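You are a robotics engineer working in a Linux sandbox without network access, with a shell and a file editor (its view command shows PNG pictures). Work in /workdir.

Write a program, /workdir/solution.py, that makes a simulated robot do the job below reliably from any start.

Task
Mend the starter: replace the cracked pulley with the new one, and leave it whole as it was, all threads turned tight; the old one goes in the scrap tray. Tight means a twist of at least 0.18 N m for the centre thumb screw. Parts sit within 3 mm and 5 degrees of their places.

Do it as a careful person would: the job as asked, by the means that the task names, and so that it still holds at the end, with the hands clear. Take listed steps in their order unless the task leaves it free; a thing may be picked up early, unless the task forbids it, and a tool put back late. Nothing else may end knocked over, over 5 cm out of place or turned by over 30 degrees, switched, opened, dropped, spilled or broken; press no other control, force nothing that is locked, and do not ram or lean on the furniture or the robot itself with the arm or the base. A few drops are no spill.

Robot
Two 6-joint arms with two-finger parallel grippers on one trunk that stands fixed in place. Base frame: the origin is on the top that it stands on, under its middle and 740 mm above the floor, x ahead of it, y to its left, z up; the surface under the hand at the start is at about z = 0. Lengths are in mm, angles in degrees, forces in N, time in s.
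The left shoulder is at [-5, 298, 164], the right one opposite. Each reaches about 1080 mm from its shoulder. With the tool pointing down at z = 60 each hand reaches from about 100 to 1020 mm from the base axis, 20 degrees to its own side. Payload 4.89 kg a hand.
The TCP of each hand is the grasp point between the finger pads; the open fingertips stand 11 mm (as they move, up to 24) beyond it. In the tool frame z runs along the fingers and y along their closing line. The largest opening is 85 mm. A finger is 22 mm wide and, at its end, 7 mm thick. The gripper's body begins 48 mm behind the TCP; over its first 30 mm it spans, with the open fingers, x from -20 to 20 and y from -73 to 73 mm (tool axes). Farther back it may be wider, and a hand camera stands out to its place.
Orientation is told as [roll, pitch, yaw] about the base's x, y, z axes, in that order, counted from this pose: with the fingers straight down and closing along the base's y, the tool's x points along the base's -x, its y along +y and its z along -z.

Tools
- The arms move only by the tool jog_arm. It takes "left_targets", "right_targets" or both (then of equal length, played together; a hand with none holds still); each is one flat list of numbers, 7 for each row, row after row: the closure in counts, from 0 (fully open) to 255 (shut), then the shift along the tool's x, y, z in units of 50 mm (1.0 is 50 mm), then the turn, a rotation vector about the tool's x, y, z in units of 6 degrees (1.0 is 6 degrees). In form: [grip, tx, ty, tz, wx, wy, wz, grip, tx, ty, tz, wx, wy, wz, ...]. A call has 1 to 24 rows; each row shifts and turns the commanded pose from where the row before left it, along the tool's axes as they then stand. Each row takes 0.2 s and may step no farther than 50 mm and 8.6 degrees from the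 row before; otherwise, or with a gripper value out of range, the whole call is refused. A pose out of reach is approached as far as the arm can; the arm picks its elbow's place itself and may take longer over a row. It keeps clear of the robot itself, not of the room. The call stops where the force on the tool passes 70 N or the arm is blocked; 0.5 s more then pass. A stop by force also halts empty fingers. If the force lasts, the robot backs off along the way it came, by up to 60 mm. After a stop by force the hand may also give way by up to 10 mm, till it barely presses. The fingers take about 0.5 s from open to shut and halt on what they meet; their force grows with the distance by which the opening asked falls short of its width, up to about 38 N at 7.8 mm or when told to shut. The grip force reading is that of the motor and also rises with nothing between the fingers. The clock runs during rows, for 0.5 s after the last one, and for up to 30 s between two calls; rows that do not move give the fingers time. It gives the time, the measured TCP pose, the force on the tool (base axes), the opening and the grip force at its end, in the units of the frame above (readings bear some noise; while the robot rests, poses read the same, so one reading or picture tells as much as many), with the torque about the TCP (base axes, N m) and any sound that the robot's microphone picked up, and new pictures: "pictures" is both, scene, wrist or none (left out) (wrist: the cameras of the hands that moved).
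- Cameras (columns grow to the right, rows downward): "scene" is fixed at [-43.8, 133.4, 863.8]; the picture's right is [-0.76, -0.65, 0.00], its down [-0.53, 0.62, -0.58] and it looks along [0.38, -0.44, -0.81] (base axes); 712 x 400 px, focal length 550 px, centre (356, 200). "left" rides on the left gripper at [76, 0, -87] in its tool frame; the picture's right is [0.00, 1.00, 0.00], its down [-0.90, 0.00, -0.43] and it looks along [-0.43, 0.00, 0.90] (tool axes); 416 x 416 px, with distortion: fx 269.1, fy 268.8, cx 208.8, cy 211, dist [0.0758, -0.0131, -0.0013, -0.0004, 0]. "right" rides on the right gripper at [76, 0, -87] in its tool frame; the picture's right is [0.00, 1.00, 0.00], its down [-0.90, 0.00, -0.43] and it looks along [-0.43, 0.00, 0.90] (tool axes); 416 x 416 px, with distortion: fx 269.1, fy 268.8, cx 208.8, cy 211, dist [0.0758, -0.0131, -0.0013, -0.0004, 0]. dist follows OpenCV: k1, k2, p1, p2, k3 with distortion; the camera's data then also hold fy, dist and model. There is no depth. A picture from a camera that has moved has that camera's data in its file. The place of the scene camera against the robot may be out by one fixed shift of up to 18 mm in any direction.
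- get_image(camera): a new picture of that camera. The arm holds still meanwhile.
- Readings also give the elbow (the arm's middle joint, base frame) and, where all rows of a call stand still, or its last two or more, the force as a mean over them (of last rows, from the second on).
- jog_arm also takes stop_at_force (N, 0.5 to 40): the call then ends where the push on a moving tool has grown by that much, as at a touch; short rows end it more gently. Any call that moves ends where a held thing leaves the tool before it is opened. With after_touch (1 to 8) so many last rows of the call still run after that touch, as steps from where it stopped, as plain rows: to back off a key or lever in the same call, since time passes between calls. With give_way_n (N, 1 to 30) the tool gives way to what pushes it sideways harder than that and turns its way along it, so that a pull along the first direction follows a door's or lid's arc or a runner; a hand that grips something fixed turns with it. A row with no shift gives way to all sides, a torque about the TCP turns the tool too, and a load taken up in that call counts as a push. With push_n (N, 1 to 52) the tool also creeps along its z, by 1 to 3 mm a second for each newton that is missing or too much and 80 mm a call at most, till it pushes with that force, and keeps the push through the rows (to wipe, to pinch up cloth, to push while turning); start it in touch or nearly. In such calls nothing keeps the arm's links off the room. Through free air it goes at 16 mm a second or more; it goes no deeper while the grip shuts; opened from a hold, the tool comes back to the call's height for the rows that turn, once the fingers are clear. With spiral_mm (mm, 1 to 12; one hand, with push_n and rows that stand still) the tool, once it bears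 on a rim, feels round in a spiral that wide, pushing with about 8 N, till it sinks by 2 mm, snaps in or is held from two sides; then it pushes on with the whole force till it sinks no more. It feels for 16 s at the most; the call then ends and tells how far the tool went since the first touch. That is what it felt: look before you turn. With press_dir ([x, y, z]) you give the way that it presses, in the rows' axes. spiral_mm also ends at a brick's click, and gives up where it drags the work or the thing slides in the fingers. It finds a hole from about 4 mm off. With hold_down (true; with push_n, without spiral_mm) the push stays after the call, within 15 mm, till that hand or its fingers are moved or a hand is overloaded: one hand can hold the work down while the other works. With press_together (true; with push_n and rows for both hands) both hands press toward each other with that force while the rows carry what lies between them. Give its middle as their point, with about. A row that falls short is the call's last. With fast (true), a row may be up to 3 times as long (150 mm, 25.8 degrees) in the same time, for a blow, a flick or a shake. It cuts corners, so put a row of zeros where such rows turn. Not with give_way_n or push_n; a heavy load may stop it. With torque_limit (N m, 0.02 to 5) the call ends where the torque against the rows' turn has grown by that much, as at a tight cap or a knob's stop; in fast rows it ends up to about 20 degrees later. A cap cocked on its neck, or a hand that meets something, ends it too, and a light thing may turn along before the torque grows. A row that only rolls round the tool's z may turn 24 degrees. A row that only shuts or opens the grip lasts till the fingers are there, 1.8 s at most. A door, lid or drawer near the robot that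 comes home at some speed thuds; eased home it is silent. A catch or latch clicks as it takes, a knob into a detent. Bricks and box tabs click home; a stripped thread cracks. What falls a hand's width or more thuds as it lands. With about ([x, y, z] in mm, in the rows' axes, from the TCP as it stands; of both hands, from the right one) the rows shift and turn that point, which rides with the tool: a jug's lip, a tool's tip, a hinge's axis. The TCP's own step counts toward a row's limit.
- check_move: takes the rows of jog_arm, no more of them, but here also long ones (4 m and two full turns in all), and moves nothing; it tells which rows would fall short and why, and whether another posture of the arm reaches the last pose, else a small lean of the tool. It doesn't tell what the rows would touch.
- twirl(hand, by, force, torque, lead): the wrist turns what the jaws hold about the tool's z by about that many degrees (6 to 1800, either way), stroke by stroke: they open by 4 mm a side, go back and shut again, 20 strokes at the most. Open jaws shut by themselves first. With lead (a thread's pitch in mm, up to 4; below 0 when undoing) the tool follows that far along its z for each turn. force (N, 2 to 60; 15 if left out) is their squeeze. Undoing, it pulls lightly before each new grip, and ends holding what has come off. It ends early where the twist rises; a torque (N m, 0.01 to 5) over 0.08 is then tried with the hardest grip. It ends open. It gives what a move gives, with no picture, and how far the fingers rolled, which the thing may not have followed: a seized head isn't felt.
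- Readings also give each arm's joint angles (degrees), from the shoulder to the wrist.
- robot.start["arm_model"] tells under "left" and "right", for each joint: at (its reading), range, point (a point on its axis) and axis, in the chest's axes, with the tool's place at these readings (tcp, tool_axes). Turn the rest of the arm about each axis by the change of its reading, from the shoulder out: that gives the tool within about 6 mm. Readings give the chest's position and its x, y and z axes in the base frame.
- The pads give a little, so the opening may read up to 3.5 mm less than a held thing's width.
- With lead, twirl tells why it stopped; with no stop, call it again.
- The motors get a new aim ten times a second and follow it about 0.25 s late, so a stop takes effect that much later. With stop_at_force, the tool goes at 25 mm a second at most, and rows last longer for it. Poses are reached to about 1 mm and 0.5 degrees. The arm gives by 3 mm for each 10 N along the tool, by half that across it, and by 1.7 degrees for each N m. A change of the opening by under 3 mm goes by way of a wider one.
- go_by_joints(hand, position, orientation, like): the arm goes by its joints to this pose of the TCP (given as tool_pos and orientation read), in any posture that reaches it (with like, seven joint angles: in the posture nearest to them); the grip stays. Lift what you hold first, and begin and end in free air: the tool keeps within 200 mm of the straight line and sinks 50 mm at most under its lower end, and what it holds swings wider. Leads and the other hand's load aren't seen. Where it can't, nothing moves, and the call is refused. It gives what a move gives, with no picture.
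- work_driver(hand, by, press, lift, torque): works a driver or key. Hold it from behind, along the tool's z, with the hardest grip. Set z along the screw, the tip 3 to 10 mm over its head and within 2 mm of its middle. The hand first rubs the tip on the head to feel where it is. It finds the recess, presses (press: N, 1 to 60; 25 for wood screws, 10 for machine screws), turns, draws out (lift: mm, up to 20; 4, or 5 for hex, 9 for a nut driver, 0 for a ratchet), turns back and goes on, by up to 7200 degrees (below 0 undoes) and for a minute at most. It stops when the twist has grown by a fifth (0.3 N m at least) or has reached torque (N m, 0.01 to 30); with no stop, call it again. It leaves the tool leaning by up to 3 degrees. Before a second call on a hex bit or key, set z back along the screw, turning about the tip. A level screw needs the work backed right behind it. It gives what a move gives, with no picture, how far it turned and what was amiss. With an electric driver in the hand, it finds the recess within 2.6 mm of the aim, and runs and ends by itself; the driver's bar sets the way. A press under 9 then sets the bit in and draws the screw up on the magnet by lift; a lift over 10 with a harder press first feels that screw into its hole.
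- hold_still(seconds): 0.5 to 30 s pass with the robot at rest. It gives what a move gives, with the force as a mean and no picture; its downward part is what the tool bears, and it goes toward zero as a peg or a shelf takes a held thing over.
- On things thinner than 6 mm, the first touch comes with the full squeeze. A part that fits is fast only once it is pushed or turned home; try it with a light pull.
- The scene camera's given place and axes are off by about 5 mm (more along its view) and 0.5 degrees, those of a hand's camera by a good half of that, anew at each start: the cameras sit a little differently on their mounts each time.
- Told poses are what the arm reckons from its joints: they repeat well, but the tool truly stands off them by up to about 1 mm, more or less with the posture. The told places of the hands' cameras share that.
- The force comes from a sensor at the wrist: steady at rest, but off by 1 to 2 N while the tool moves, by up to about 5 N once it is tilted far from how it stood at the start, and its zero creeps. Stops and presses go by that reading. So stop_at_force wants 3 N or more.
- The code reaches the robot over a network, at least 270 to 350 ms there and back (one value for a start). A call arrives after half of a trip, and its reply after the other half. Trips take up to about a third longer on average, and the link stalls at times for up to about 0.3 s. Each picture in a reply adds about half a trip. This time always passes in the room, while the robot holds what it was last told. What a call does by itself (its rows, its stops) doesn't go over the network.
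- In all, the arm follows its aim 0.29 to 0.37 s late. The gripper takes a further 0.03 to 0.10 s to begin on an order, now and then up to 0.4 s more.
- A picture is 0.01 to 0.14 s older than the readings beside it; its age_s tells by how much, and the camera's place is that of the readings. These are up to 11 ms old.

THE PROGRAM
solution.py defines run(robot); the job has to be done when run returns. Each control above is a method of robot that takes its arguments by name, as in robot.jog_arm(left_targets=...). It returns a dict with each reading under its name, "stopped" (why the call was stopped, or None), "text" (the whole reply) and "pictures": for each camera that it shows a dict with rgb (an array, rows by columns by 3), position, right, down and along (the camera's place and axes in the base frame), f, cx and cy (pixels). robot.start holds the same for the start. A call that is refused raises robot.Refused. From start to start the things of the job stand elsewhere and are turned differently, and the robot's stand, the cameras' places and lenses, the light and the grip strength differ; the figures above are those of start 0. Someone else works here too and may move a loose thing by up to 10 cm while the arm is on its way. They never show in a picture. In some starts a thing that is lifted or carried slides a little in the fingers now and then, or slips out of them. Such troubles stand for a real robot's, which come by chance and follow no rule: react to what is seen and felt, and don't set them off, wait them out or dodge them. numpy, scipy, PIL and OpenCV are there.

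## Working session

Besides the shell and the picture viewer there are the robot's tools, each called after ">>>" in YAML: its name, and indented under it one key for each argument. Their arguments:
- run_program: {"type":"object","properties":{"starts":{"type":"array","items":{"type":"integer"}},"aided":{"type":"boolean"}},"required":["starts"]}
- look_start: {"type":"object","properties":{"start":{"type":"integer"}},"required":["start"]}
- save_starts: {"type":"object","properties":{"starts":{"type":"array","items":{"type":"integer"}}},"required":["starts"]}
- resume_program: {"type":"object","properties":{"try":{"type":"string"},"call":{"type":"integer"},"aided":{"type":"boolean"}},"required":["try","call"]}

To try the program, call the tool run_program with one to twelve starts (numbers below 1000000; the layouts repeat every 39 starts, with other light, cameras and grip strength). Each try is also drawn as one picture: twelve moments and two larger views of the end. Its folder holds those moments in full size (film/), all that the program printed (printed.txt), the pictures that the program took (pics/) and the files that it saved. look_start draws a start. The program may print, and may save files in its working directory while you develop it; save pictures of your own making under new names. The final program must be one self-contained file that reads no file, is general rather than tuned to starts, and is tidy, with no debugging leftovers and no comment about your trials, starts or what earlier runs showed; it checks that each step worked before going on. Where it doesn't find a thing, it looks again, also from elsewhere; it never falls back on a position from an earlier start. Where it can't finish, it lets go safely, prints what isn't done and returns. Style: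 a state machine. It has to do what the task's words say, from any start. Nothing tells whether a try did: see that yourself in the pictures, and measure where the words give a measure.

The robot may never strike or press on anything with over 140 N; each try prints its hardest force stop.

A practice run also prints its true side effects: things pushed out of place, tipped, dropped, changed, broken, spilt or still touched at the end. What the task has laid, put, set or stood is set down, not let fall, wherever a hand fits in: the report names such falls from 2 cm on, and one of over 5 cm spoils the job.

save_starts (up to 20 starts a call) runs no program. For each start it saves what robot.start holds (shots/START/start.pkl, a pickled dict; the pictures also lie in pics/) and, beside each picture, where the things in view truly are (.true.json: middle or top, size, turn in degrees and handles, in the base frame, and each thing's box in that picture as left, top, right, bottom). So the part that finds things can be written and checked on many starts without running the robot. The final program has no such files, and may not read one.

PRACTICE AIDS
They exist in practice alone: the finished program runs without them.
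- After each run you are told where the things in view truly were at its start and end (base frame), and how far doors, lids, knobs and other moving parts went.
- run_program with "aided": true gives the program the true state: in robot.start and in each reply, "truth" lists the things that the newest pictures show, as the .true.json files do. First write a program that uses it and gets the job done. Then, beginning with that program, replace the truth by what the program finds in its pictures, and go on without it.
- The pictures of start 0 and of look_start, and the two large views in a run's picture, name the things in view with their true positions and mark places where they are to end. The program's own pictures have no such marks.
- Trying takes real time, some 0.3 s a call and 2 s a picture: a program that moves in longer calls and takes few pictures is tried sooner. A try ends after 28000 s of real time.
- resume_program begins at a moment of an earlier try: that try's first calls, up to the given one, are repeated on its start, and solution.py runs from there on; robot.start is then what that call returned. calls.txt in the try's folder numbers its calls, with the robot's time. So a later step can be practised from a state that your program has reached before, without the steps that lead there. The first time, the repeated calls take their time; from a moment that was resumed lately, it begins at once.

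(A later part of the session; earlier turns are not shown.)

```bash
cd /workdir; cat src/z_dev.py src/y_drop.py; cat s.py; cat u.py; cat lf.py; cat sc5.py
```

```text
# ================= development wrapper (not part of the final program) =================
import faulthandler, pickle, time, traceback
np.set_printoptions(suppress=True, linewidth=200, precision=1)
_L = open('log.txt', 'w')
_S = dict(t=0, n=0, truth=None, job=None)
def _log(*a):
    print('%6.1f' % _S['t'], *a, file=_L, flush=True); faulthandler.dump_traceback_later(600, exit=True, file=_L)
class _Robot:
    def __init__(s, r): s.r = r; s.start = r.start; s.Refused = r.Refused
    def check_move(s, **k):
        x = s.r.check_move(**k); _S['checks'] = _S.get('checks', 0) + 1
        if 'short' in x['text']: _log('      chk', x['text'][:130])
        return x
    def jog_arm(s, **k):
        x = s.r.jog_arm(**k); _S['t'] = x['t']; h = 'left' if 'left_targets' in k else 'right'
        o = {a: b for a, b in k.items() if not a.endswith('targets') and a != 'pictures'}
        extra = ' | '.join(t for t in x['text'].split('\n') if not t.startswith(('left_', 'right_', 'chest', 't:', 'left joints', 'right joints')))
        _log('    jog', h[0], len(k[h + '_targets']) // 7, o or '', x[h + '_tool_pos'], x[h + '_orientation'], 'F', x[h + '_contact_force'], 'Mz', x[h + '_moment'][2], 'w', x[h + '_width'], x[h + '_gripper_force'], extra[:200])
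        return x
    def get_image(s, **k):
        x = s.r.get_image(**k); _S['pic'] = x['pictures'][k['camera']]; _S['truth'] = x.get('truth'); return x
_NAMES = {'housing': 'recoil starter housing', 'pawl': 'starter pawl', 'thumb screw': 'centre thumb screw'}
_MID = {'housing': (0, -10, 0), 'pawl': (7, -1.45, 0)}
def _versus(thing):
    T = [t for t in _S['truth'] or [] if t['name'] == _NAMES.get(thing.part.name, thing.part.name)]
    if not T: return ''
    c = carried_by(thing.frame, _MID.get(thing.part.name, (0, 0, 0))); t = min(T, key=lambda t: gap(t['centre'], c))
    if thing.part is HOUSING: c = carried_by(pose(thing.position, t['yaw']), (0, -10, 0))
    return 'ERR %s z%.1f yaw %.1f tilt %s' % (c[:2] - t['centre'][:2], thing.position[2] - t['foot_top_z'][0], wrapped(yaw_of(thing.frame) - t['yaw'], thing.part.period) if thing.part.period else 0, t['tilt'])
def _wrap(cls, name, after):
    f = getattr(cls, name); static = isinstance(cls.__dict__[name], staticmethod)
    def g(*a, **k):
        r = f(*a, **k); after(r, *([None] if static else []), *a, **k); return r
    g.__name__ = name; setattr(cls, name, staticmethod(g) if static else g)
def _looked(view, arm):
    _S['n'] += 1; job = _S['job']
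    pickle.dump(dict(pic=_S['pic'], truth=_S['truth'], bench=arm.bench, mount=arm.mount, hand=view.hand, width=view.width, held=None if arm.load is None else (arm.load.part.name, arm.load.frame),
                     things=[(t.part.name, t.frame) for t in job.things if t.offset is not None and not t.in_doubt]), open('v%03d.pkl' % _S['n'], 'wb'))
    _log('  look', _S['n'], arm.side, arm.at)
_wrap(Arm, 'look', _looked)
_refine = refine
def refine(*a, **k):
    r = _refine(*a, **k); _S['fit'] = r; _S.setdefault('fits', []).append('%.2f/%.2f' % (r.quality, r.cover)); return r
def _fits():
    f = _S.pop('fits', []); return ' '.join(f[-5:])
_wrap(Handling, 'recognise', lambda r, s, arm, view, th: _log('  rec', th.part.name, r, _fits(), th.position, '%.1f' % yaw_of(th.frame), _versus(th)))
_wrap(Handling, 'check_load', lambda r, s, arm, view: _log('  load', arm.load.part.name, _fits() and '%.2f' % r, arm.load.offset[:3, 3], 'yaw %.1f tilt %.1f' % (yaw_of(arm.load.offset), tilt_of(arm.load.offset)), _versus(arm.load)))
_wrap(Handling, 'take_hold', lambda r, s, arm, th, g: _log('  hold', th.part.name, th.offset[:3, 3], 'yaw %.1f' % yaw_of(th.offset)))
_wrap(Handling, 'calibrate', lambda r, s, arm, th: _log('  cal', np.round(arm.mount, 2).tolist(), _fits(), _versus(th)))
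_wrap(Handling, 'lower', lambda r, s, arm, st, seat: _log('  lower', r, 'over %.1f' % (arm.at[2] - st[2]), 'miss', (arm.at - st)))
_wrap(Handling, 'bench_seat', lambda r, s, th, *a: _log('  spot', th.part.name, r.offset[:3, 3]))
_wrap(Repair, 'turn_screw', lambda r, s, a, *b, **k: a == -5 and _S.setdefault('tw', []).append(s.left.twist))
_wrap(Repair, 'pull_screw_tight', lambda r, s, *a: _log('  twists %.2f' % r, _S.pop('tw', []), 'wound %.0f' % s.wound))
_wrap(Handling, 'choose_grip', lambda r, s, arm, th, seat, g: _log('  NOTE' if r[1] else '  grip', th.part.name, 'turn', r[0], 'lean', r[1], r[2]))
_wrap(Repair, 'straddle_screw', lambda r, s: _log('  straddle', r))
for _n in [n for n, f in vars(Repair).items() if callable(f) and f.__code__.co_argcount == 1 and n not in ('run', 'straddle_screw', 'leave_screw', 'fallen_thing', 'working_arm') and not n.startswith('_')]:
    def _mk(f, n):
        def g(s):
            if n == _S.get('stop'): _log('  NOTE reached', n); return None
            _log('STATE', n); _S['state'] = n; t0 = time.process_time()
            try: return f(s)
            except Trouble as e:
                _log('TROUBLE', n, e); raise
            finally:
                _log('  end', n, 'cpu %.1f' % (time.process_time() - t0))
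                if n in ('survey', 'find_tray'): pickle.dump((s.room.bare, s.room.height), open('room.pkl', 'wb'))
        g.__name__ = n; return g
    setattr(Repair, _n, _mk(getattr(Repair, _n), _n))
_BOX = {'pawl': (7, -1.45, 5), 'thumb screw': (0, 0, 15.5), 'friction plate': (0, 0, 7), 'new pulley': (0, 0, 16), 'cracked pulley': (0, 0, 16)}
_tumbled = tumbled
def tumbled(views, part, near, others):
    fit = _tumbled(views, part, near, others); c = carried_by(fit.frame, _BOX[part.name])
    T = [t for t in _S.get('seen', []) if t['name'] == _NAMES.get(part.name, part.name)]
    t = min(T, key=lambda t: gap(t['centre'], c)) if T else None
    _log('  TUMBLE', part.name.replace(' ', '_'), _S['n'] - len(views) + 1, _S['n'], *np.round(near), 'q%.2f' % fit.quality, c, 'tilt %.0f' % tilt_of(fit.frame), t and 'ERR %s' % (c - t['centre']), t and {k: t[k] for k in ('centre', 'tilt')})
    return fit
def _seen(view, arm):
    _S['hist'] = (_S.get('hist', []) + [_S['truth'] or []])[-3:]; _S['seen'] = sum(_S['hist'], [])
_wrap(Arm, 'look', _seen)
_at_rest = at_rest
def at_rest(views, part, *a):
    fit = _at_rest(views, part, *a); c = carried_by(fit.frame, _BOX[part.name]); _S.pop('fits', 0)
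    T = [t for t in _S.get('seen', []) if t['name'] == _NAMES.get(part.name, part.name)]
    t = min(T, key=lambda t: gap(t['centre'], c)) if T else None
    if part.rests and views[0].hand[2, 3] < 125: _log('  NOTE rest q%.2f' % fit.quality, 'tilt %.0f' % tilt_of(fit.frame), t and 'ERR %s T%s' % (c - t['centre'], t['tilt']))
    return fit
_wrap(Salvage, 'lies_ready', lambda r, s, th, v: _log('  NOTE ready', r, 'tilt %.0f' % tilt_of(th.frame), _fits()))
_wrap(Salvage, 'pick_fallen', lambda r, s, arm, th, f: _log('  NOTE picked w %.1f/%.1f' % (arm.width, arm.grip.width), 'lean %.0f -> %.0f' % (arm.aim[4], r), 'in hand', carried_by(th.offset, arm.grip.point) + [0, 0, fingertip_depth(arm.grip.width)]))
_wrap(Handling, 'let_go', lambda r, s, arm, *a: _S.get('state') in ('right_fallen', 'find_fallen') and _log('  NOTE set down', arm.at))
_init = Repair.__init__
def _init2(s, robot): _init(s, robot); _S['job'] = s
Repair.__init__ = _init2
_run = run
def run(robot):
    try: _run(_Robot(robot))
    except Exception:
        _log(traceback.format_exc()); print(traceback.format_exc()[-600:])
    faulthandler.cancel_dump_traceback_later()


# ---- dev: let go of the load somewhere along a route
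import random
_rng = random.Random()
_follow = Arm.follow
_CHANCE = {'thumb screw': .55, 'friction plate': .45, 'pawl': .55, 'new pulley': .5, 'cracked pulley': .4}
_TIMES = 1
def _follow2(arm, path):
    job = _S['job']
    if arm.load is None or arm.load.fallen or _S.setdefault('rolled', {}).get(id(arm.load), []).count(_S.get('state')) >= _TIMES: return _follow(arm, path)
    _S['rolled'].setdefault(id(arm.load), []).append(_S.get('state'))
    if _rng.random() > _CHANCE.get(arm.load.part.name, 0): return _follow(arm, path)
    u = min(1, max(0, _rng.uniform(-0.1, 1.0)))
    way = np.array([arm.aim, *path]); run = np.cumsum([0, *np.linalg.norm(np.diff(way[:, :3], axis=0), axis=1) + 1e-3])
    at = lambda d: np.array([np.interp(d, run, c) for c in way.T])
    d = run[1] * 0.7 + u * (run[-1] - run[1] * 0.7)
    _log('  NOTE induced drop of', arm.load.part.name, 'u %.2f' % u, at(d))
    thing, arm.load, start = arm.load, None, arm.at
    for st in [*way[1:][run[1:] < d], at(d)]: arm.move(st, later=True)
    arm.waiting.append(arm.row())
    arm.opening = arm.grip.opening
    end = min(run[-1], d + _rng.uniform(30, 140))
    arm.waiting += [arm.row()]; arm.move(*way[(run > d) & (run < end)], at(end), step=30, later=True); arm.rest()
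    arm.load = thing; arm.lose_load(start)
Arm.follow = _follow2
import sys,re,glob
import numpy as np
run=sys.argv[1]
for d in sorted(glob.glob(f'runs/{run}_start*'),key=lambda d:int(d.split('start')[-1])):
    if len(sys.argv)>2 and d.split('start')[-1] not in sys.argv[2:]: continue
    out=[];state='';hold=None;last={};nchk=0;t=0
    for l in open(d+'/log.txt'):
        w=l.split()
        try: t=float(w[0])
        except Exception: out.append('EXC '+l.strip()[:150]); continue
        k=w[1]
        if k=='STATE': state=w[2]
        elif k=='chk': nchk+=1
        elif k=='TROUBLE': out.append('%.0f T:%s'%(t,' '.join(w[2:])))
        elif k=='hold': hold=np.array(re.search(r'\[(.*?)\]',l)[1].split(),float)
        elif k=='load':
            o=np.array(re.search(r'\[(.*?)\]',l)[1].split(),float); q=float(re.search(r' (\d\.\d\d) ',l)[1])
            if hold is not None and np.abs(o-hold).max()>1.3 or q<0.7: out.append('%.0f slide %s q%.2f %s %s'%(t,w[2],q,np.round(o-hold,1),l[l.find('tilt'):].strip()))
            hold=o
        elif k=='rec':
            name=re.search(r'rec (.*?) (True|False)',l)
            if name[2]=='False': out.append('%.0f %s norec %s'%(t,state,name[1]))
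            else:
                p=np.array(re.search(r'\[(.*?)\]',l)[1].split(),float); e=re.search(r'ERR \[(.*?)\] z(\S+) yaw (\S+)',l)
                if e and state[:3]!='cal':
                    er=np.array(e[1].split(),float)
                    if np.abs(er).max()>1.5 or abs(float(e[2]))>1.5 or abs(float(e[3]))>3: out.append('%.0f %s err %s %s'%(t,state,name[1],l[l.find('ERR'):].strip()))
                if name[1] in last and np.linalg.norm(p-last[name[1]])>12 and name[1] in('housing','screw stand','scrap tray'): out.append('%.0f MOVED %s %s'%(t,name[1],p-last[name[1]]))
                last[name[1]]=p
        elif k=='lower' and w[2]=='False': out.append('%.0f %s lower %s'%(t,state,' '.join(w[3:5])))
        elif k=='twists': out.append('%.0f %s'%(t,' '.join(w[2:])))
        elif k=='jog':
            if 'heard' in l: out.append('%.0f %s'%(t,l[l.find('heard'):].strip()[:60]))
            if 'push_n\': 5' in l: out.append('%.0f %s wiggle'%(t,state))
            if 'out of reach' in l or 'blocked' in l or 'passed its limit' in l: out.append('%.0f %s %s'%(t,state,l.strip()[-110:]))
        elif k=='TUMBLE':
            last['tum']='%.0f   loc %s v%s %s'%(t,w[2],w[4],re.sub(' +',' ',l[l.find(' q'):].strip().replace("'centre': ",'').replace("'tilt': ",'T').replace('.0','')))
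        elif k=='end' and w[2]=='find_fallen' and 'tum' in last: out.append(last.pop('tum'))
        elif k=='NOTE': out.append('%.0f %s'%(t,' '.join(w[2:])))
    print('==',d.split('_')[-1],'t=%.0f'%t,'chk',nchk,'last',state)
    prev=None
    for o in out[:int(70)]:
        if o.split(' ',1)[1]!=prev: print('   ',o[:170])
        prev=o.split(' ',1)[1]
"""offline helpers for vNNN.pkl"""
import pickle,time,sys,glob
for f in ('a_head','b_models','c_vision'): exec(open(f'/workdir/src/{f}.py').read())
np.set_printoptions(suppress=True,linewidth=200,precision=2)
PARTS={p.name:p for p in list(globals().values()) if isinstance(p,Part)}
def V(run,n):
    d=pickle.load(open(f'/workdir/runs/{run}/v{n:03d}.pkl','rb'))
    held=None if d['held'] is None else (PARTS[d['held'][0]],d['held'][1])
    v=View(d['pic'],d['bench'],d['mount'],d['hand'],d['width'],held); v.rgb=d['pic']['rgb']; v.truth=d['truth'] or []; v.things=[(PARTS[a],b) for a,b in d['things']]; v.tag=f'{run} {n}'
    return v
def draw(v,items,k=3,crop=None,gamma=1.0):
    rgb=(255*(v.rgb/255.)**gamma).astype(np.uint8)
    im=cv2.resize(rgb[:,:,::-1],None,fx=k,fy=k,interpolation=cv2.INTER_CUBIC)
    for part,fr in items:
        rows=v.showing(part,fr)
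        if not len(rows): continue
        px,ac,st=v.edges_near(rows,fr,2); uv=v.project(carried_by(fr,rows[:,:3])); ok=(st>EDGE_STRENGTH)&(np.linalg.norm(px-uv,axis=1)<0.9)
        for p,o in zip(uv,ok): cv2.circle(im,tuple(np.round(((p+.5)*k-.5)*16).astype(int)),18,(0,255,0) if o else (255,0,255),-1,cv2.LINE_AA,4)
    if crop is not None:
        c,h=crop
        if len(c)==3: c=v.project(np.array(c,float))
        im=cv2.copyMakeBorder(im,600,600,600,600,cv2.BORDER_CONSTANT); x,y=int(np.clip(c[0],0,416)*k)+600,int(np.clip(c[1],0,416)*k)+600; h=int(h*k); im=im[y-h:y+h,x-h:x+h].copy()
    cv2.putText(im,v.tag,(3,12),0,0.4,(0,255,255),1)
    return im
def sheet(ims,cols,out='/workdir/v/a.png'):
    h=max(i.shape[0] for i in ims); w=max(i.shape[1] for i in ims)
    ims=[cv2.copyMakeBorder(i,0,h-i.shape[0],0,w-i.shape[1],cv2.BORDER_CONSTANT) for i in ims]
    while len(ims)%cols: ims.append(ims[0]*0)
    cv2.imwrite(out,np.vstack([np.hstack(ims[i:i+cols]) for i in range(0,len(ims),cols)]))
import pickle,glob,sys
for run in sys.argv[1:]:
    last={}
    print(run)
    for f in sorted(glob.glob(f'runs/{run}/v*.pkl')):
        d=pickle.load(open(f,'rb'))
        for t in d['truth'] or []:
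            if any(w in t['name'] for w in ('screw','pawl','pulley','plate','housing')) and 'stand' not in t['name']: continue
            k=(t['name'],); v=(t.get('centre'),t.get('yaw'),t.get('tilt'))
            if v not in last.setdefault(k,[]): print('  ',f[-8:],t['name'],v,t.get('size')); last[k].append(v)
from u import *
import re
from multiprocessing import Pool
def groups():
    out=[]
    for f in sorted(glob.glob('/workdir/runs/02[367]_start*/log.txt')):
        run=f.split('/')[-2]; L=open(f).read().split('\n'); cur=None; name=None; seen=set()
        for l in L:
            m=re.search(r'the (.*) slipped out',l)
            if m: name=m[1]
            if 'TUMBLE' in l and name=='thumb screw':
                w=l.split(); a,b=int(w[3]),int(w[4]); cur=(a,b,np.array(w[5:8],float))
                looks=[x for x in L if re.search(r' look %d '%b,x)][0]; z=float(looks.split('[')[1].split()[2])
                if 180<z<300 and b not in seen and b>=4: seen.add(b); out.append(dict(run=run,kind='far',ns=range(b-3,b+1)))
            if 'NOTE ready' in l and name=='thumb screw' or 'NOTE rest' in l and name=='thumb screw':
                if cur[1] not in seen: seen.add(cur[1]); out.append(dict(run=run,kind='near',ns=range(cur[0],cur[1]+1),near=cur[2]))
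    res=[]; keys=set()
    for c in out:
        vs=[V(c['run'],n) for n in c['ns']]
        T=[t for v in vs for t in v.truth if t['name']=='centre thumb screw']
        if not T: continue
        c['t']=T[-1]; c['hit']=c['kind']=='far' or gap(c['near'],T[-1]['centre'])<20
        key=(c['run'],c['kind'],c['hit'],*np.round(np.array(T[-1]['centre'])/6)) if c['hit'] else (c['run'],c['ns'][0])
        if key not in keys: keys.add(key); res.append(c)
    return res
def one(c):
    vs=[V(c['run'],n) for n in c['ns']]; others=[(p,f) for p,f in vs[0].things if p is not SCREW]; t=np.array(c['t']['centre'],float)
    head='%-12s %3d T%3d z%2d %s'%(c['run'],c['ns'][-1],c['t']['tilt'],t[2],c['kind'])
    if c['kind']=='far':
        centre=np.mean([carried_by(v.hand,(-30,0,0)) for v in vs],axis=0); grid=level_grid(centre,170,4.0)
        if gap(centre,t)>170: return None
        P=blobs(vs,SCREW,grid,np.ones(grid.shape[:2],bool),others)
        F=sorted([lying([v for v in vs if v.sees(p)],SCREW,p,others) for p in P],key=lambda f:-f.quality)
        return head+' n%d '%len(P)+' '.join(('[%.2f %.0f]' if gap(carried_by(f.frame,SCREW.middle),t)<20 else '%.2f%.0s')%(f.quality,*([gap(carried_by(f.frame,SCREW.middle),t)] if gap(carried_by(f.frame,SCREW.middle),t)<20 else [''])) for f in F)
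    fit=tumbled(vs,SCREW,c['near'],others); r=at_rest(vs,SCREW,fit.frame,c['near'],others)
    e=lambda f: np.round(carried_by(f,(0,0,15.5))-t,1)
    if not c['hit']: return head+' FALSE q%.2f q%.2f'%(fit.quality,r.quality)
    return head+' | q%.2f est%4.0f %-20s | q%.2f -> %5.1f err %s'%(fit.quality,tilt_of(fit.frame),e(fit.frame),r.quality,tilt_of(r.frame),e(r.frame))
if __name__=='__main__':
    cv2.setNumThreads(1)
    import os
    if not os.path.exists('g5.pkl'): pickle.dump(groups(),open('g5.pkl','wb'))
    C=[c for c in pickle.load(open('g5.pkl','rb')) if c['kind']==sys.argv[1]]
    if len(sys.argv)>2: C=[c for c in C if re.search(sys.argv[2],c['run'])]
    print('\n'.join(filter(None,Pool(2).map(one,C,1))))
```

```bash
cd /workdir; grep -n -E "STATE|TROUBLE|TUMBLE|NOTE|look" runs/032_start53/log.txt | awk '/look 3[6-9]|look 4|look 5/ {p=1} p' | cut -c1-220 | head -130
```

```text
13:  24.5   look 4 left [ 469.4 -260.4  329.5    0.     0.   -90.3]
15:  24.5 STATE calibrate_left
17:  36.2   look 5 left [ 312.7 -369.3  104.7    0.2   -0.4 -192.7]
20:  40.4   look 6 left [ 278.5 -411.9  134.2   -0.1   -0.  -128.1]
23:  44.7   look 7 left [ 312.1 -370.5  105.4    0.     0.1  -62.9]
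26:  48.9   look 8 left [ 368.6 -369.1  135.     0.     0.     2.2]
29:  53.2   look 9 left [ 315.2 -370.6  104.9    0.1   -0.1   67.3]
33:  53.2 STATE undo_screw
36:  57.0   look 10 left [ 314.1 -369.9  119.9    0.2   -0.1   59.7]
64: 149.6 STATE stow_screw
65: 149.6   NOTE induced drop of thumb screw u 0.07 [ 319.2 -357.6  102.9    0.    -0.1   35.5]
67: 153.8 TROUBLE stow_screw the thumb screw slipped out of the fingers
69: 153.8 STATE find_fallen
71: 157.2   look 11 left [ 304.7 -349.1  200.2   -0.    -0.2   35.6]
73: 161.8   look 12 left [ 308.  -311.9  199.9   -0.2    0.1  -44. ]
75: 167.3   look 13 left [ 358.8 -324.9  200.1   -0.2   -0.1 -164.5]
77: 170.8   look 14 left [ 346.4 -307.9  200.    -0.    -0.1 -124.5]
78: 170.8   TUMBLE thumb_screw 11 14 308.0 -203.0 11.0 q0.38 [ 306.6 -192.2    9.9] tilt 73 ERR [-0.4  1.8  0.9] {'centre': [307.0, -194.0, 9.0], 'tilt': 64}
79: 170.8   TUMBLE thumb_screw 11 14 368.0 -327.0 23.0 q0.16 [ 371.7 -319.4   28.2] tilt 83 ERR [  64.7 -125.4   19.2] {'centre': [307.0, -194.0, 9.0], 'tilt': 64}
80: 170.8   TUMBLE thumb_screw 11 14 376.0 -279.0 5.0 q0.13 [ 369.6 -279.7    8.5] tilt 65 ERR [ 62.6 -85.7  -0.5] {'centre': [307.0, -194.0, 9.0], 'tilt': 64}
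81: 170.8   TUMBLE thumb_screw 11 14 376.0 -455.0 5.0 q0.11 [ 369.8 -447.3   21.6] tilt 60 ERR [  62.8 -253.3   12.6] {'centre': [307.0, -194.0, 9.0], 'tilt': 64}
82: 170.8   TUMBLE thumb_screw 11 14 368.0 -411.0 23.0 q0.15 [ 357.1 -407.5   18.4] tilt 58 ERR [  50.1 -213.5    9.4] {'centre': [307.0, -194.0, 9.0], 'tilt': 64}
83: 170.8   TUMBLE thumb_screw 11 14 380.0 -359.0 5.0 q0.14 [ 369.1 -347.1   12.1] tilt 62 ERR [  62.1 -153.1    3.1] {'centre': [307.0, -194.0, 9.0], 'tilt': 64}
84: 170.8   TUMBLE thumb_screw 11 14 248.0 -387.0 29.0 q0.15 [ 251.6 -393.    14.9] tilt 36 ERR [ -55.4 -199.     5.9] {'centre': [307.0, -194.0, 9.0], 'tilt': 64}
85: 170.8   TUMBLE thumb_screw 11 14 328.0 -435.0 29.0 q0.13 [ 312.9 -421.9   32.8] tilt 78 ERR [   5.9 -227.9   23.8] {'centre': [307.0, -194.0, 9.0], 'tilt': 64}
86: 170.8   TUMBLE thumb_screw 11 14 232.0 -279.0 5.0 q0.10 [ 224.4 -283.1   18.2] tilt 128 ERR [-82.6 -89.1   9.2] {'centre': [307.0, -194.0, 9.0], 'tilt': 64}
87: 170.8   TUMBLE thumb_screw 11 14 232.0 -351.0 5.0 q0.12 [ 240.1 -345.6   27.1] tilt 101 ERR [ -66.9 -151.6   18.1] {'centre': [307.0, -194.0, 9.0], 'tilt': 64}
89: 204.4   look 15 left [ 343.4 -143.7   88.4   -0.1   -0.1 -124.5]
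91: 209.0   look 16 left [ 367.9 -230.2   88.5    0.3   -0.3 -204.5]
93: 215.4   look 17 left [ 253.8 -152.4   88.5    0.    -0.1  -44.6]
95: 219.9   look 18 left [ 247.1 -242.4   88.4    0.3   -0.1   35.3]
96: 219.9   TUMBLE thumb_screw 15 18 304.0 -201.0 13.0 q0.54 [ 306.  -193.1    9.6] tilt 67 ERR [-1.   0.9  0.6] {'centre': [307.0, -194.0, 9.0], 'tilt': 64}
97: 219.9   NOTE rest q0.71 tilt 65 ERR [-0.7  1.5  0. ] T64
98: 219.9   NOTE ready False tilt 65 
100: 219.9 STATE right_fallen
107: 237.9   NOTE picked w 25.9/25.6 lean -15 -> 50 in hand [ 7.4 -0.   6. ]
118: 255.3   NOTE set down [ 280.1 -244.1   87.7    0.1   49.8  -89.8]
121: 258.7 STATE find_fallen
123: 261.7   look 19 left [ 280.  -165.   100.7    0.2   -0.1  -89.9]
125: 266.3   look 20 left [ 348.6 -222.8  101.1   -0.3   -0.1 -169.7]
127: 272.8   look 21 left [ 211.  -222.5  100.2   -0.    -0.1  -10. ]
129: 277.2   look 22 left [ 256.1 -301.3  101.1    0.2   -0.1   70.1]
130: 277.2   TUMBLE thumb_screw 19 22 280.0 -235.0 25.0 q0.33 [ 272.7 -233.5   18.6] tilt 34 ERR [-7.3  1.5  2.6] {'centre': [280.0, -235.0, 16.0], 'tilt': 0}
131: 277.2   NOTE rest q0.93 tilt 0 ERR [-1.2  0.6 -1.3] T0
132: 277.2   NOTE ready True tilt 0 1.00/0.50 1.00/0.50 0.12/0.50 0.12/0.50 1.00/0.50
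134: 277.2 STATE resume
136: 277.2 STATE stow_screw
139: 285.8   look 23 left [ 279.  -234.    85.8    0.2   -0.1   64.7]
147: 297.5   look 24 left [ 392.1 -179.4   88.6    0.1    0.1   60.5]
154: 306.7   look 25 left [ 393.6 -179.9   92.8    0.2   -0.4   60. ]
157: 306.7 STATE remove_plate
161: 311.9   look 26 left [ 313.4 -368.7  111.5    0.2   -0.1   59.6]
170: 324.9   look 27 left [424.8 -79.1  74.4  -0.    0.   59.9]
177: 334.3   look 28 left [424.3 -80.2  71.7  -0.    0.   59.9]
180: 334.3 STATE read_pulley
182: 337.9   look 29 left [ 341.6 -321.5  119.6   -0.1    0.    59.9]
185: 337.9 STATE remove_pulley
189: 342.6   look 30 left [ 313.9 -369.5   92.1    0.3    0.1   59.9]
197: 351.1   NOTE induced drop of cracked pulley u 0.84 [ 425.3 -319.1   90.5    0.2    0.1   47.1]
199: 355.5 TROUBLE remove_pulley the cracked pulley slipped out of the fingers
201: 355.5 STATE find_fallen
203: 359.0   look 31 left [ 358.4 -360.5  200.4    0.     0.3   44.9]
205: 363.5   look 32 left [ 355.  -322.7  200.4   -0.2    0.1  -35. ]
207: 369.0   look 33 left [ 406.8 -327.4  200.    -0.1   -0.1 -155. ]
209: 372.7   look 34 left [ 392.3 -312.3  200.1    0.    -0.2 -115. ]
210: 372.7   TUMBLE cracked_pulley 31 34 434.0 -302.0 5.0 q0.61 [ 426.1 -317.3   18.5] tilt 0 ERR [-1.9  0.7  1.5] {'centre': [428.0, -318.0, 17.0], 'tilt': 2}
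211: 372.7   TUMBLE cracked_pulley 31 34 402.0 -362.0 5.0 q0.62 [ 426.7 -317.5   17.6] tilt 0 ERR [-1.3  0.5  0.6] {'centre': [428.0, -318.0, 17.0], 'tilt': 2}
212: 372.7   TUMBLE cracked_pulley 31 34 366.0 -302.0 5.0 q0.62 [ 426.5 -317.7   17.8] tilt 0 ERR [-1.5  0.3  0.8] {'centre': [428.0, -318.0, 17.0], 'tilt': 2}
213: 372.7   TUMBLE cracked_pulley 31 34 470.0 -362.0 5.0 q0.60 [ 426.2 -317.3   18.6] tilt 0 ERR [-1.8  0.7  1.6] {'centre': [428.0, -318.0, 17.0], 'tilt': 2}
215: 381.8   look 35 left [ 368.7 -277.5   83.3    0.1   -0.   -34.8]
217: 386.7   look 36 left [ 376.6 -367.1   83.4   -0.1   -0.4   45. ]
219: 390.5   look 37 left [ 420.2 -387.3   83.4    0.2   -0.2   85.1]
222: 399.2   look 38 left [ 407.9 -250.    83.1    0.    -0.   -75.1]
223: 399.2   TUMBLE cracked_pulley 35 38 426.0 -318.0 8.0 q0.64 [ 426.  -317.7   18.2] tilt 0 ERR [-2.   0.3  1.2] {'centre': [428.0, -318.0, 17.0], 'tilt': 2}
224: 399.2   NOTE ready False tilt 0 
226: 399.2 STATE right_fallen
233: 413.2   NOTE picked w 56.8/56.8 lean -0 -> -0 in hand [ 0.3 -0.   1.6]
240: 424.4   NOTE set down [ 445.4 -310.    83.2   -0.     0.1  -45.1]
243: 426.6 STATE find_fallen
245: 429.4   look 39 left [ 395.  -260.2   83.6    0.     0.1  -45.1]
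247: 433.9   look 40 left [ 387.3 -350.    83.5    0.3   -0.1   34.7]
249: 439.4   look 41 left [ 439.2 -240.1   83.5   -0.1   -0.1  -85.1]
251: 443.9   look 42 left [ 375.2 -303.6   83.5   -0.1   -0.1   -5. ]
252: 443.9   TUMBLE cracked_pulley 39 42 445.0 -310.0 9.0 q0.68 [ 445.4 -310.3   15.8] tilt 0 ERR [-0.6 -0.3 -0.2] {'centre': [446.0, -310.0, 16.0], 'tilt': 0}
253: 443.9   NOTE ready True tilt 0 1.00/0.54 0.92/0.55 1.00/0.55 0.82/0.55
255: 443.9 STATE resume
257: 443.9 STATE remove_pulley
259: 443.9   look 43 left [ 375.2 -303.6   83.5   -0.1   -0.1   -5. ]
262: 443.9 STATE fit_pulley
265: 451.5   look 44 left [ 253.8 -145.5   79.     0.3   -0.    -8.7]
269: 455.7   look 45 left [292.3 -65.8  79.6  -0.2  -0.  -11.1]
276: 464.4   NOTE induced drop of new pulley u 0.45 [ 301.8 -197.6   88.6   -0.1   -0.1   13.3]
278: 468.9 TROUBLE fit_pulley the new pulley slipped out of the fingers
280: 468.9 STATE find_fallen
282: 472.1   look 46 left [ 271.4 -170.7  200.3    0.     0.1   23.2]
284: 476.8   look 47 left [ 282.7 -133.9  199.7   -0.4    0.1  -56.8]
286: 483.3   look 48 left [ 305.4 -187.5  199.7    0.1   -0.1  103.3]
289: 493.7   look 49 left [ 327.8 -156.8  199.7    0.1   -0.  -177. ]
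290: 493.7   TUMBLE new_pulley 46 49 301.0 -209.0 5.0 q0.62 [ 303.6 -203.5   20.4] tilt 0 ERR [-1.4 -0.5  4.4] {'centre': [305.0, -203.0, 16.0], 'tilt': 0}
291: 493.7   TUMBLE new_pulley 49 49 465.0 -313.0 59.0 q0.70 [ 496.9 -340.    57. ] tilt 45 ERR [ 191.9 -137.    41. ] {'centre': [305.0, -203.0, 16.0], 'tilt': 0}
292: 493.7   TUMBLE new_pulley 47 49 297.0 -329.0 41.0 q0.16 [ 309.2 -330.5   48.3] tilt 49 ERR [   4.2 -127.5   32.3] {'centre': [305.0, -203.0, 16.0], 'tilt': 0}
293: 493.7   TUMBLE new_pulley 46 49 333.0 -149.0 5.0 q0.62 [ 303.1 -203.    20.1] tilt 0 ERR [-1.9 -0.   4.1] {'centre': [305.0, -203.0, 16.0], 'tilt': 0}
294: 493.7   TUMBLE new_pulley 48 49 129.0 -257.0 29.0 q0.06 [ 116.2 -258.2   61.8] tilt 83 ERR [-188.8  -55.2   45.8] {'centre': [305.0, -203.0, 16.0], 'tilt': 0}
296: 505.8   look 50 left [ 423.3 -322.2  126.     0.     0.2  -17.4]
298: 509.4   look 51 left [ 425.4 -369.7  126.     0.1    0.1   22.7]
299: 509.4   TUMBLE new_pulley 50 51 491.0 -342.0 50.0 q0.44 [ 515.3 -317.9   46.2] tilt 48 ERR [ 210.3 -114.9   30.2] {'centre': [305.0, -203.0, 16.0], 'tilt': 0}
300: 509.4   NOTE ready False tilt 48 
302: 509.4 STATE right_fallen
303: 509.4 TROUBLE right_fallen the new pulley is out of reach
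305: 509.4 STATE find_fallen
307: 514.0   look 52 left [ 443.4 -345.1  115.7    0.1    0.1   22.7]
309: 517.5   look 53 left [ 440.6 -297.3  115.6   -0.2   -0.1  -17.2]
310: 517.5   TUMBLE new_pulley 52 53 508.0 -318.0 40.0 q0.41 [ 501.4 -340.8   63.6] tilt 53 ERR [ 196.4 -137.8   47.6] {'centre': [305.0, -203.0, 16.0], 'tilt': 0}
311: 517.5   NOTE ready False tilt 53 
313: 517.5 STATE right_fallen
319: 533.7 TROUBLE right_fallen the fingers did not close on the new pulley
321: 533.7 STATE find_fallen
323: 539.4   look 54 left [ 404.7 -323.9  130.9    0.1   -0.3  -11.1]
325: 542.9   look 55 left [ 436.8 -271.3  130.1   -0.    -0.2  -50.8]
326: 542.9   TUMBLE new_pulley 54 55 516.0 -291.0 53.0 q0.37 [ 502.1 -309.7   37.6] tilt 122 ERR [ 197.1 -106.7   21.6] {'centre': [305.0, -203.0, 16.0], 'tilt': 0}
327: 542.9   TUMBLE new_pulley 54 55 516.0 -363.0 35.0 q0.33 [ 518.2 -393.8   47.2] tilt 57 ERR [ 213.2 -190.8   31.2] {'centre': [305.0, -203.0, 16.0], 'tilt': 0}
328: 542.9   TUMBLE new_pulley 55 55 512.0 -431.0 29.0 q0.42 [ 526.3 -396.    41.8] tilt 35 ERR [ 221.3 -193.    25.8] {'centre': [305.0, -203.0, 16.0], 'tilt': 0}
330: 549.1   look 56 left [ 452.  -383.   108.7    0.3   -0.1  -10.9]
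332: 552.7   look 57 left [ 441.4 -296.5  117.6   -0.2   -0.   -11. ]
334: 556.6   look 58 left [ 448.6 -343.9  117.6    0.    -0.1   29.1]
335: 556.6   TUMBLE new_pulley 57 58 510.0 -310.0 43.0 q0.45 [ 513.8 -339.6   52.4] tilt 58 ERR [ 208.8 -136.6   36.4] {'centre': [305.0, -203.0, 16.0], 'tilt': 0}
336: 556.6   NOTE ready False tilt 58 
338: 556.6 STATE right_fallen
339: 556.6 TROUBLE right_fallen the new pulley is out of reach
341: 556.6 STATE find_fallen
```

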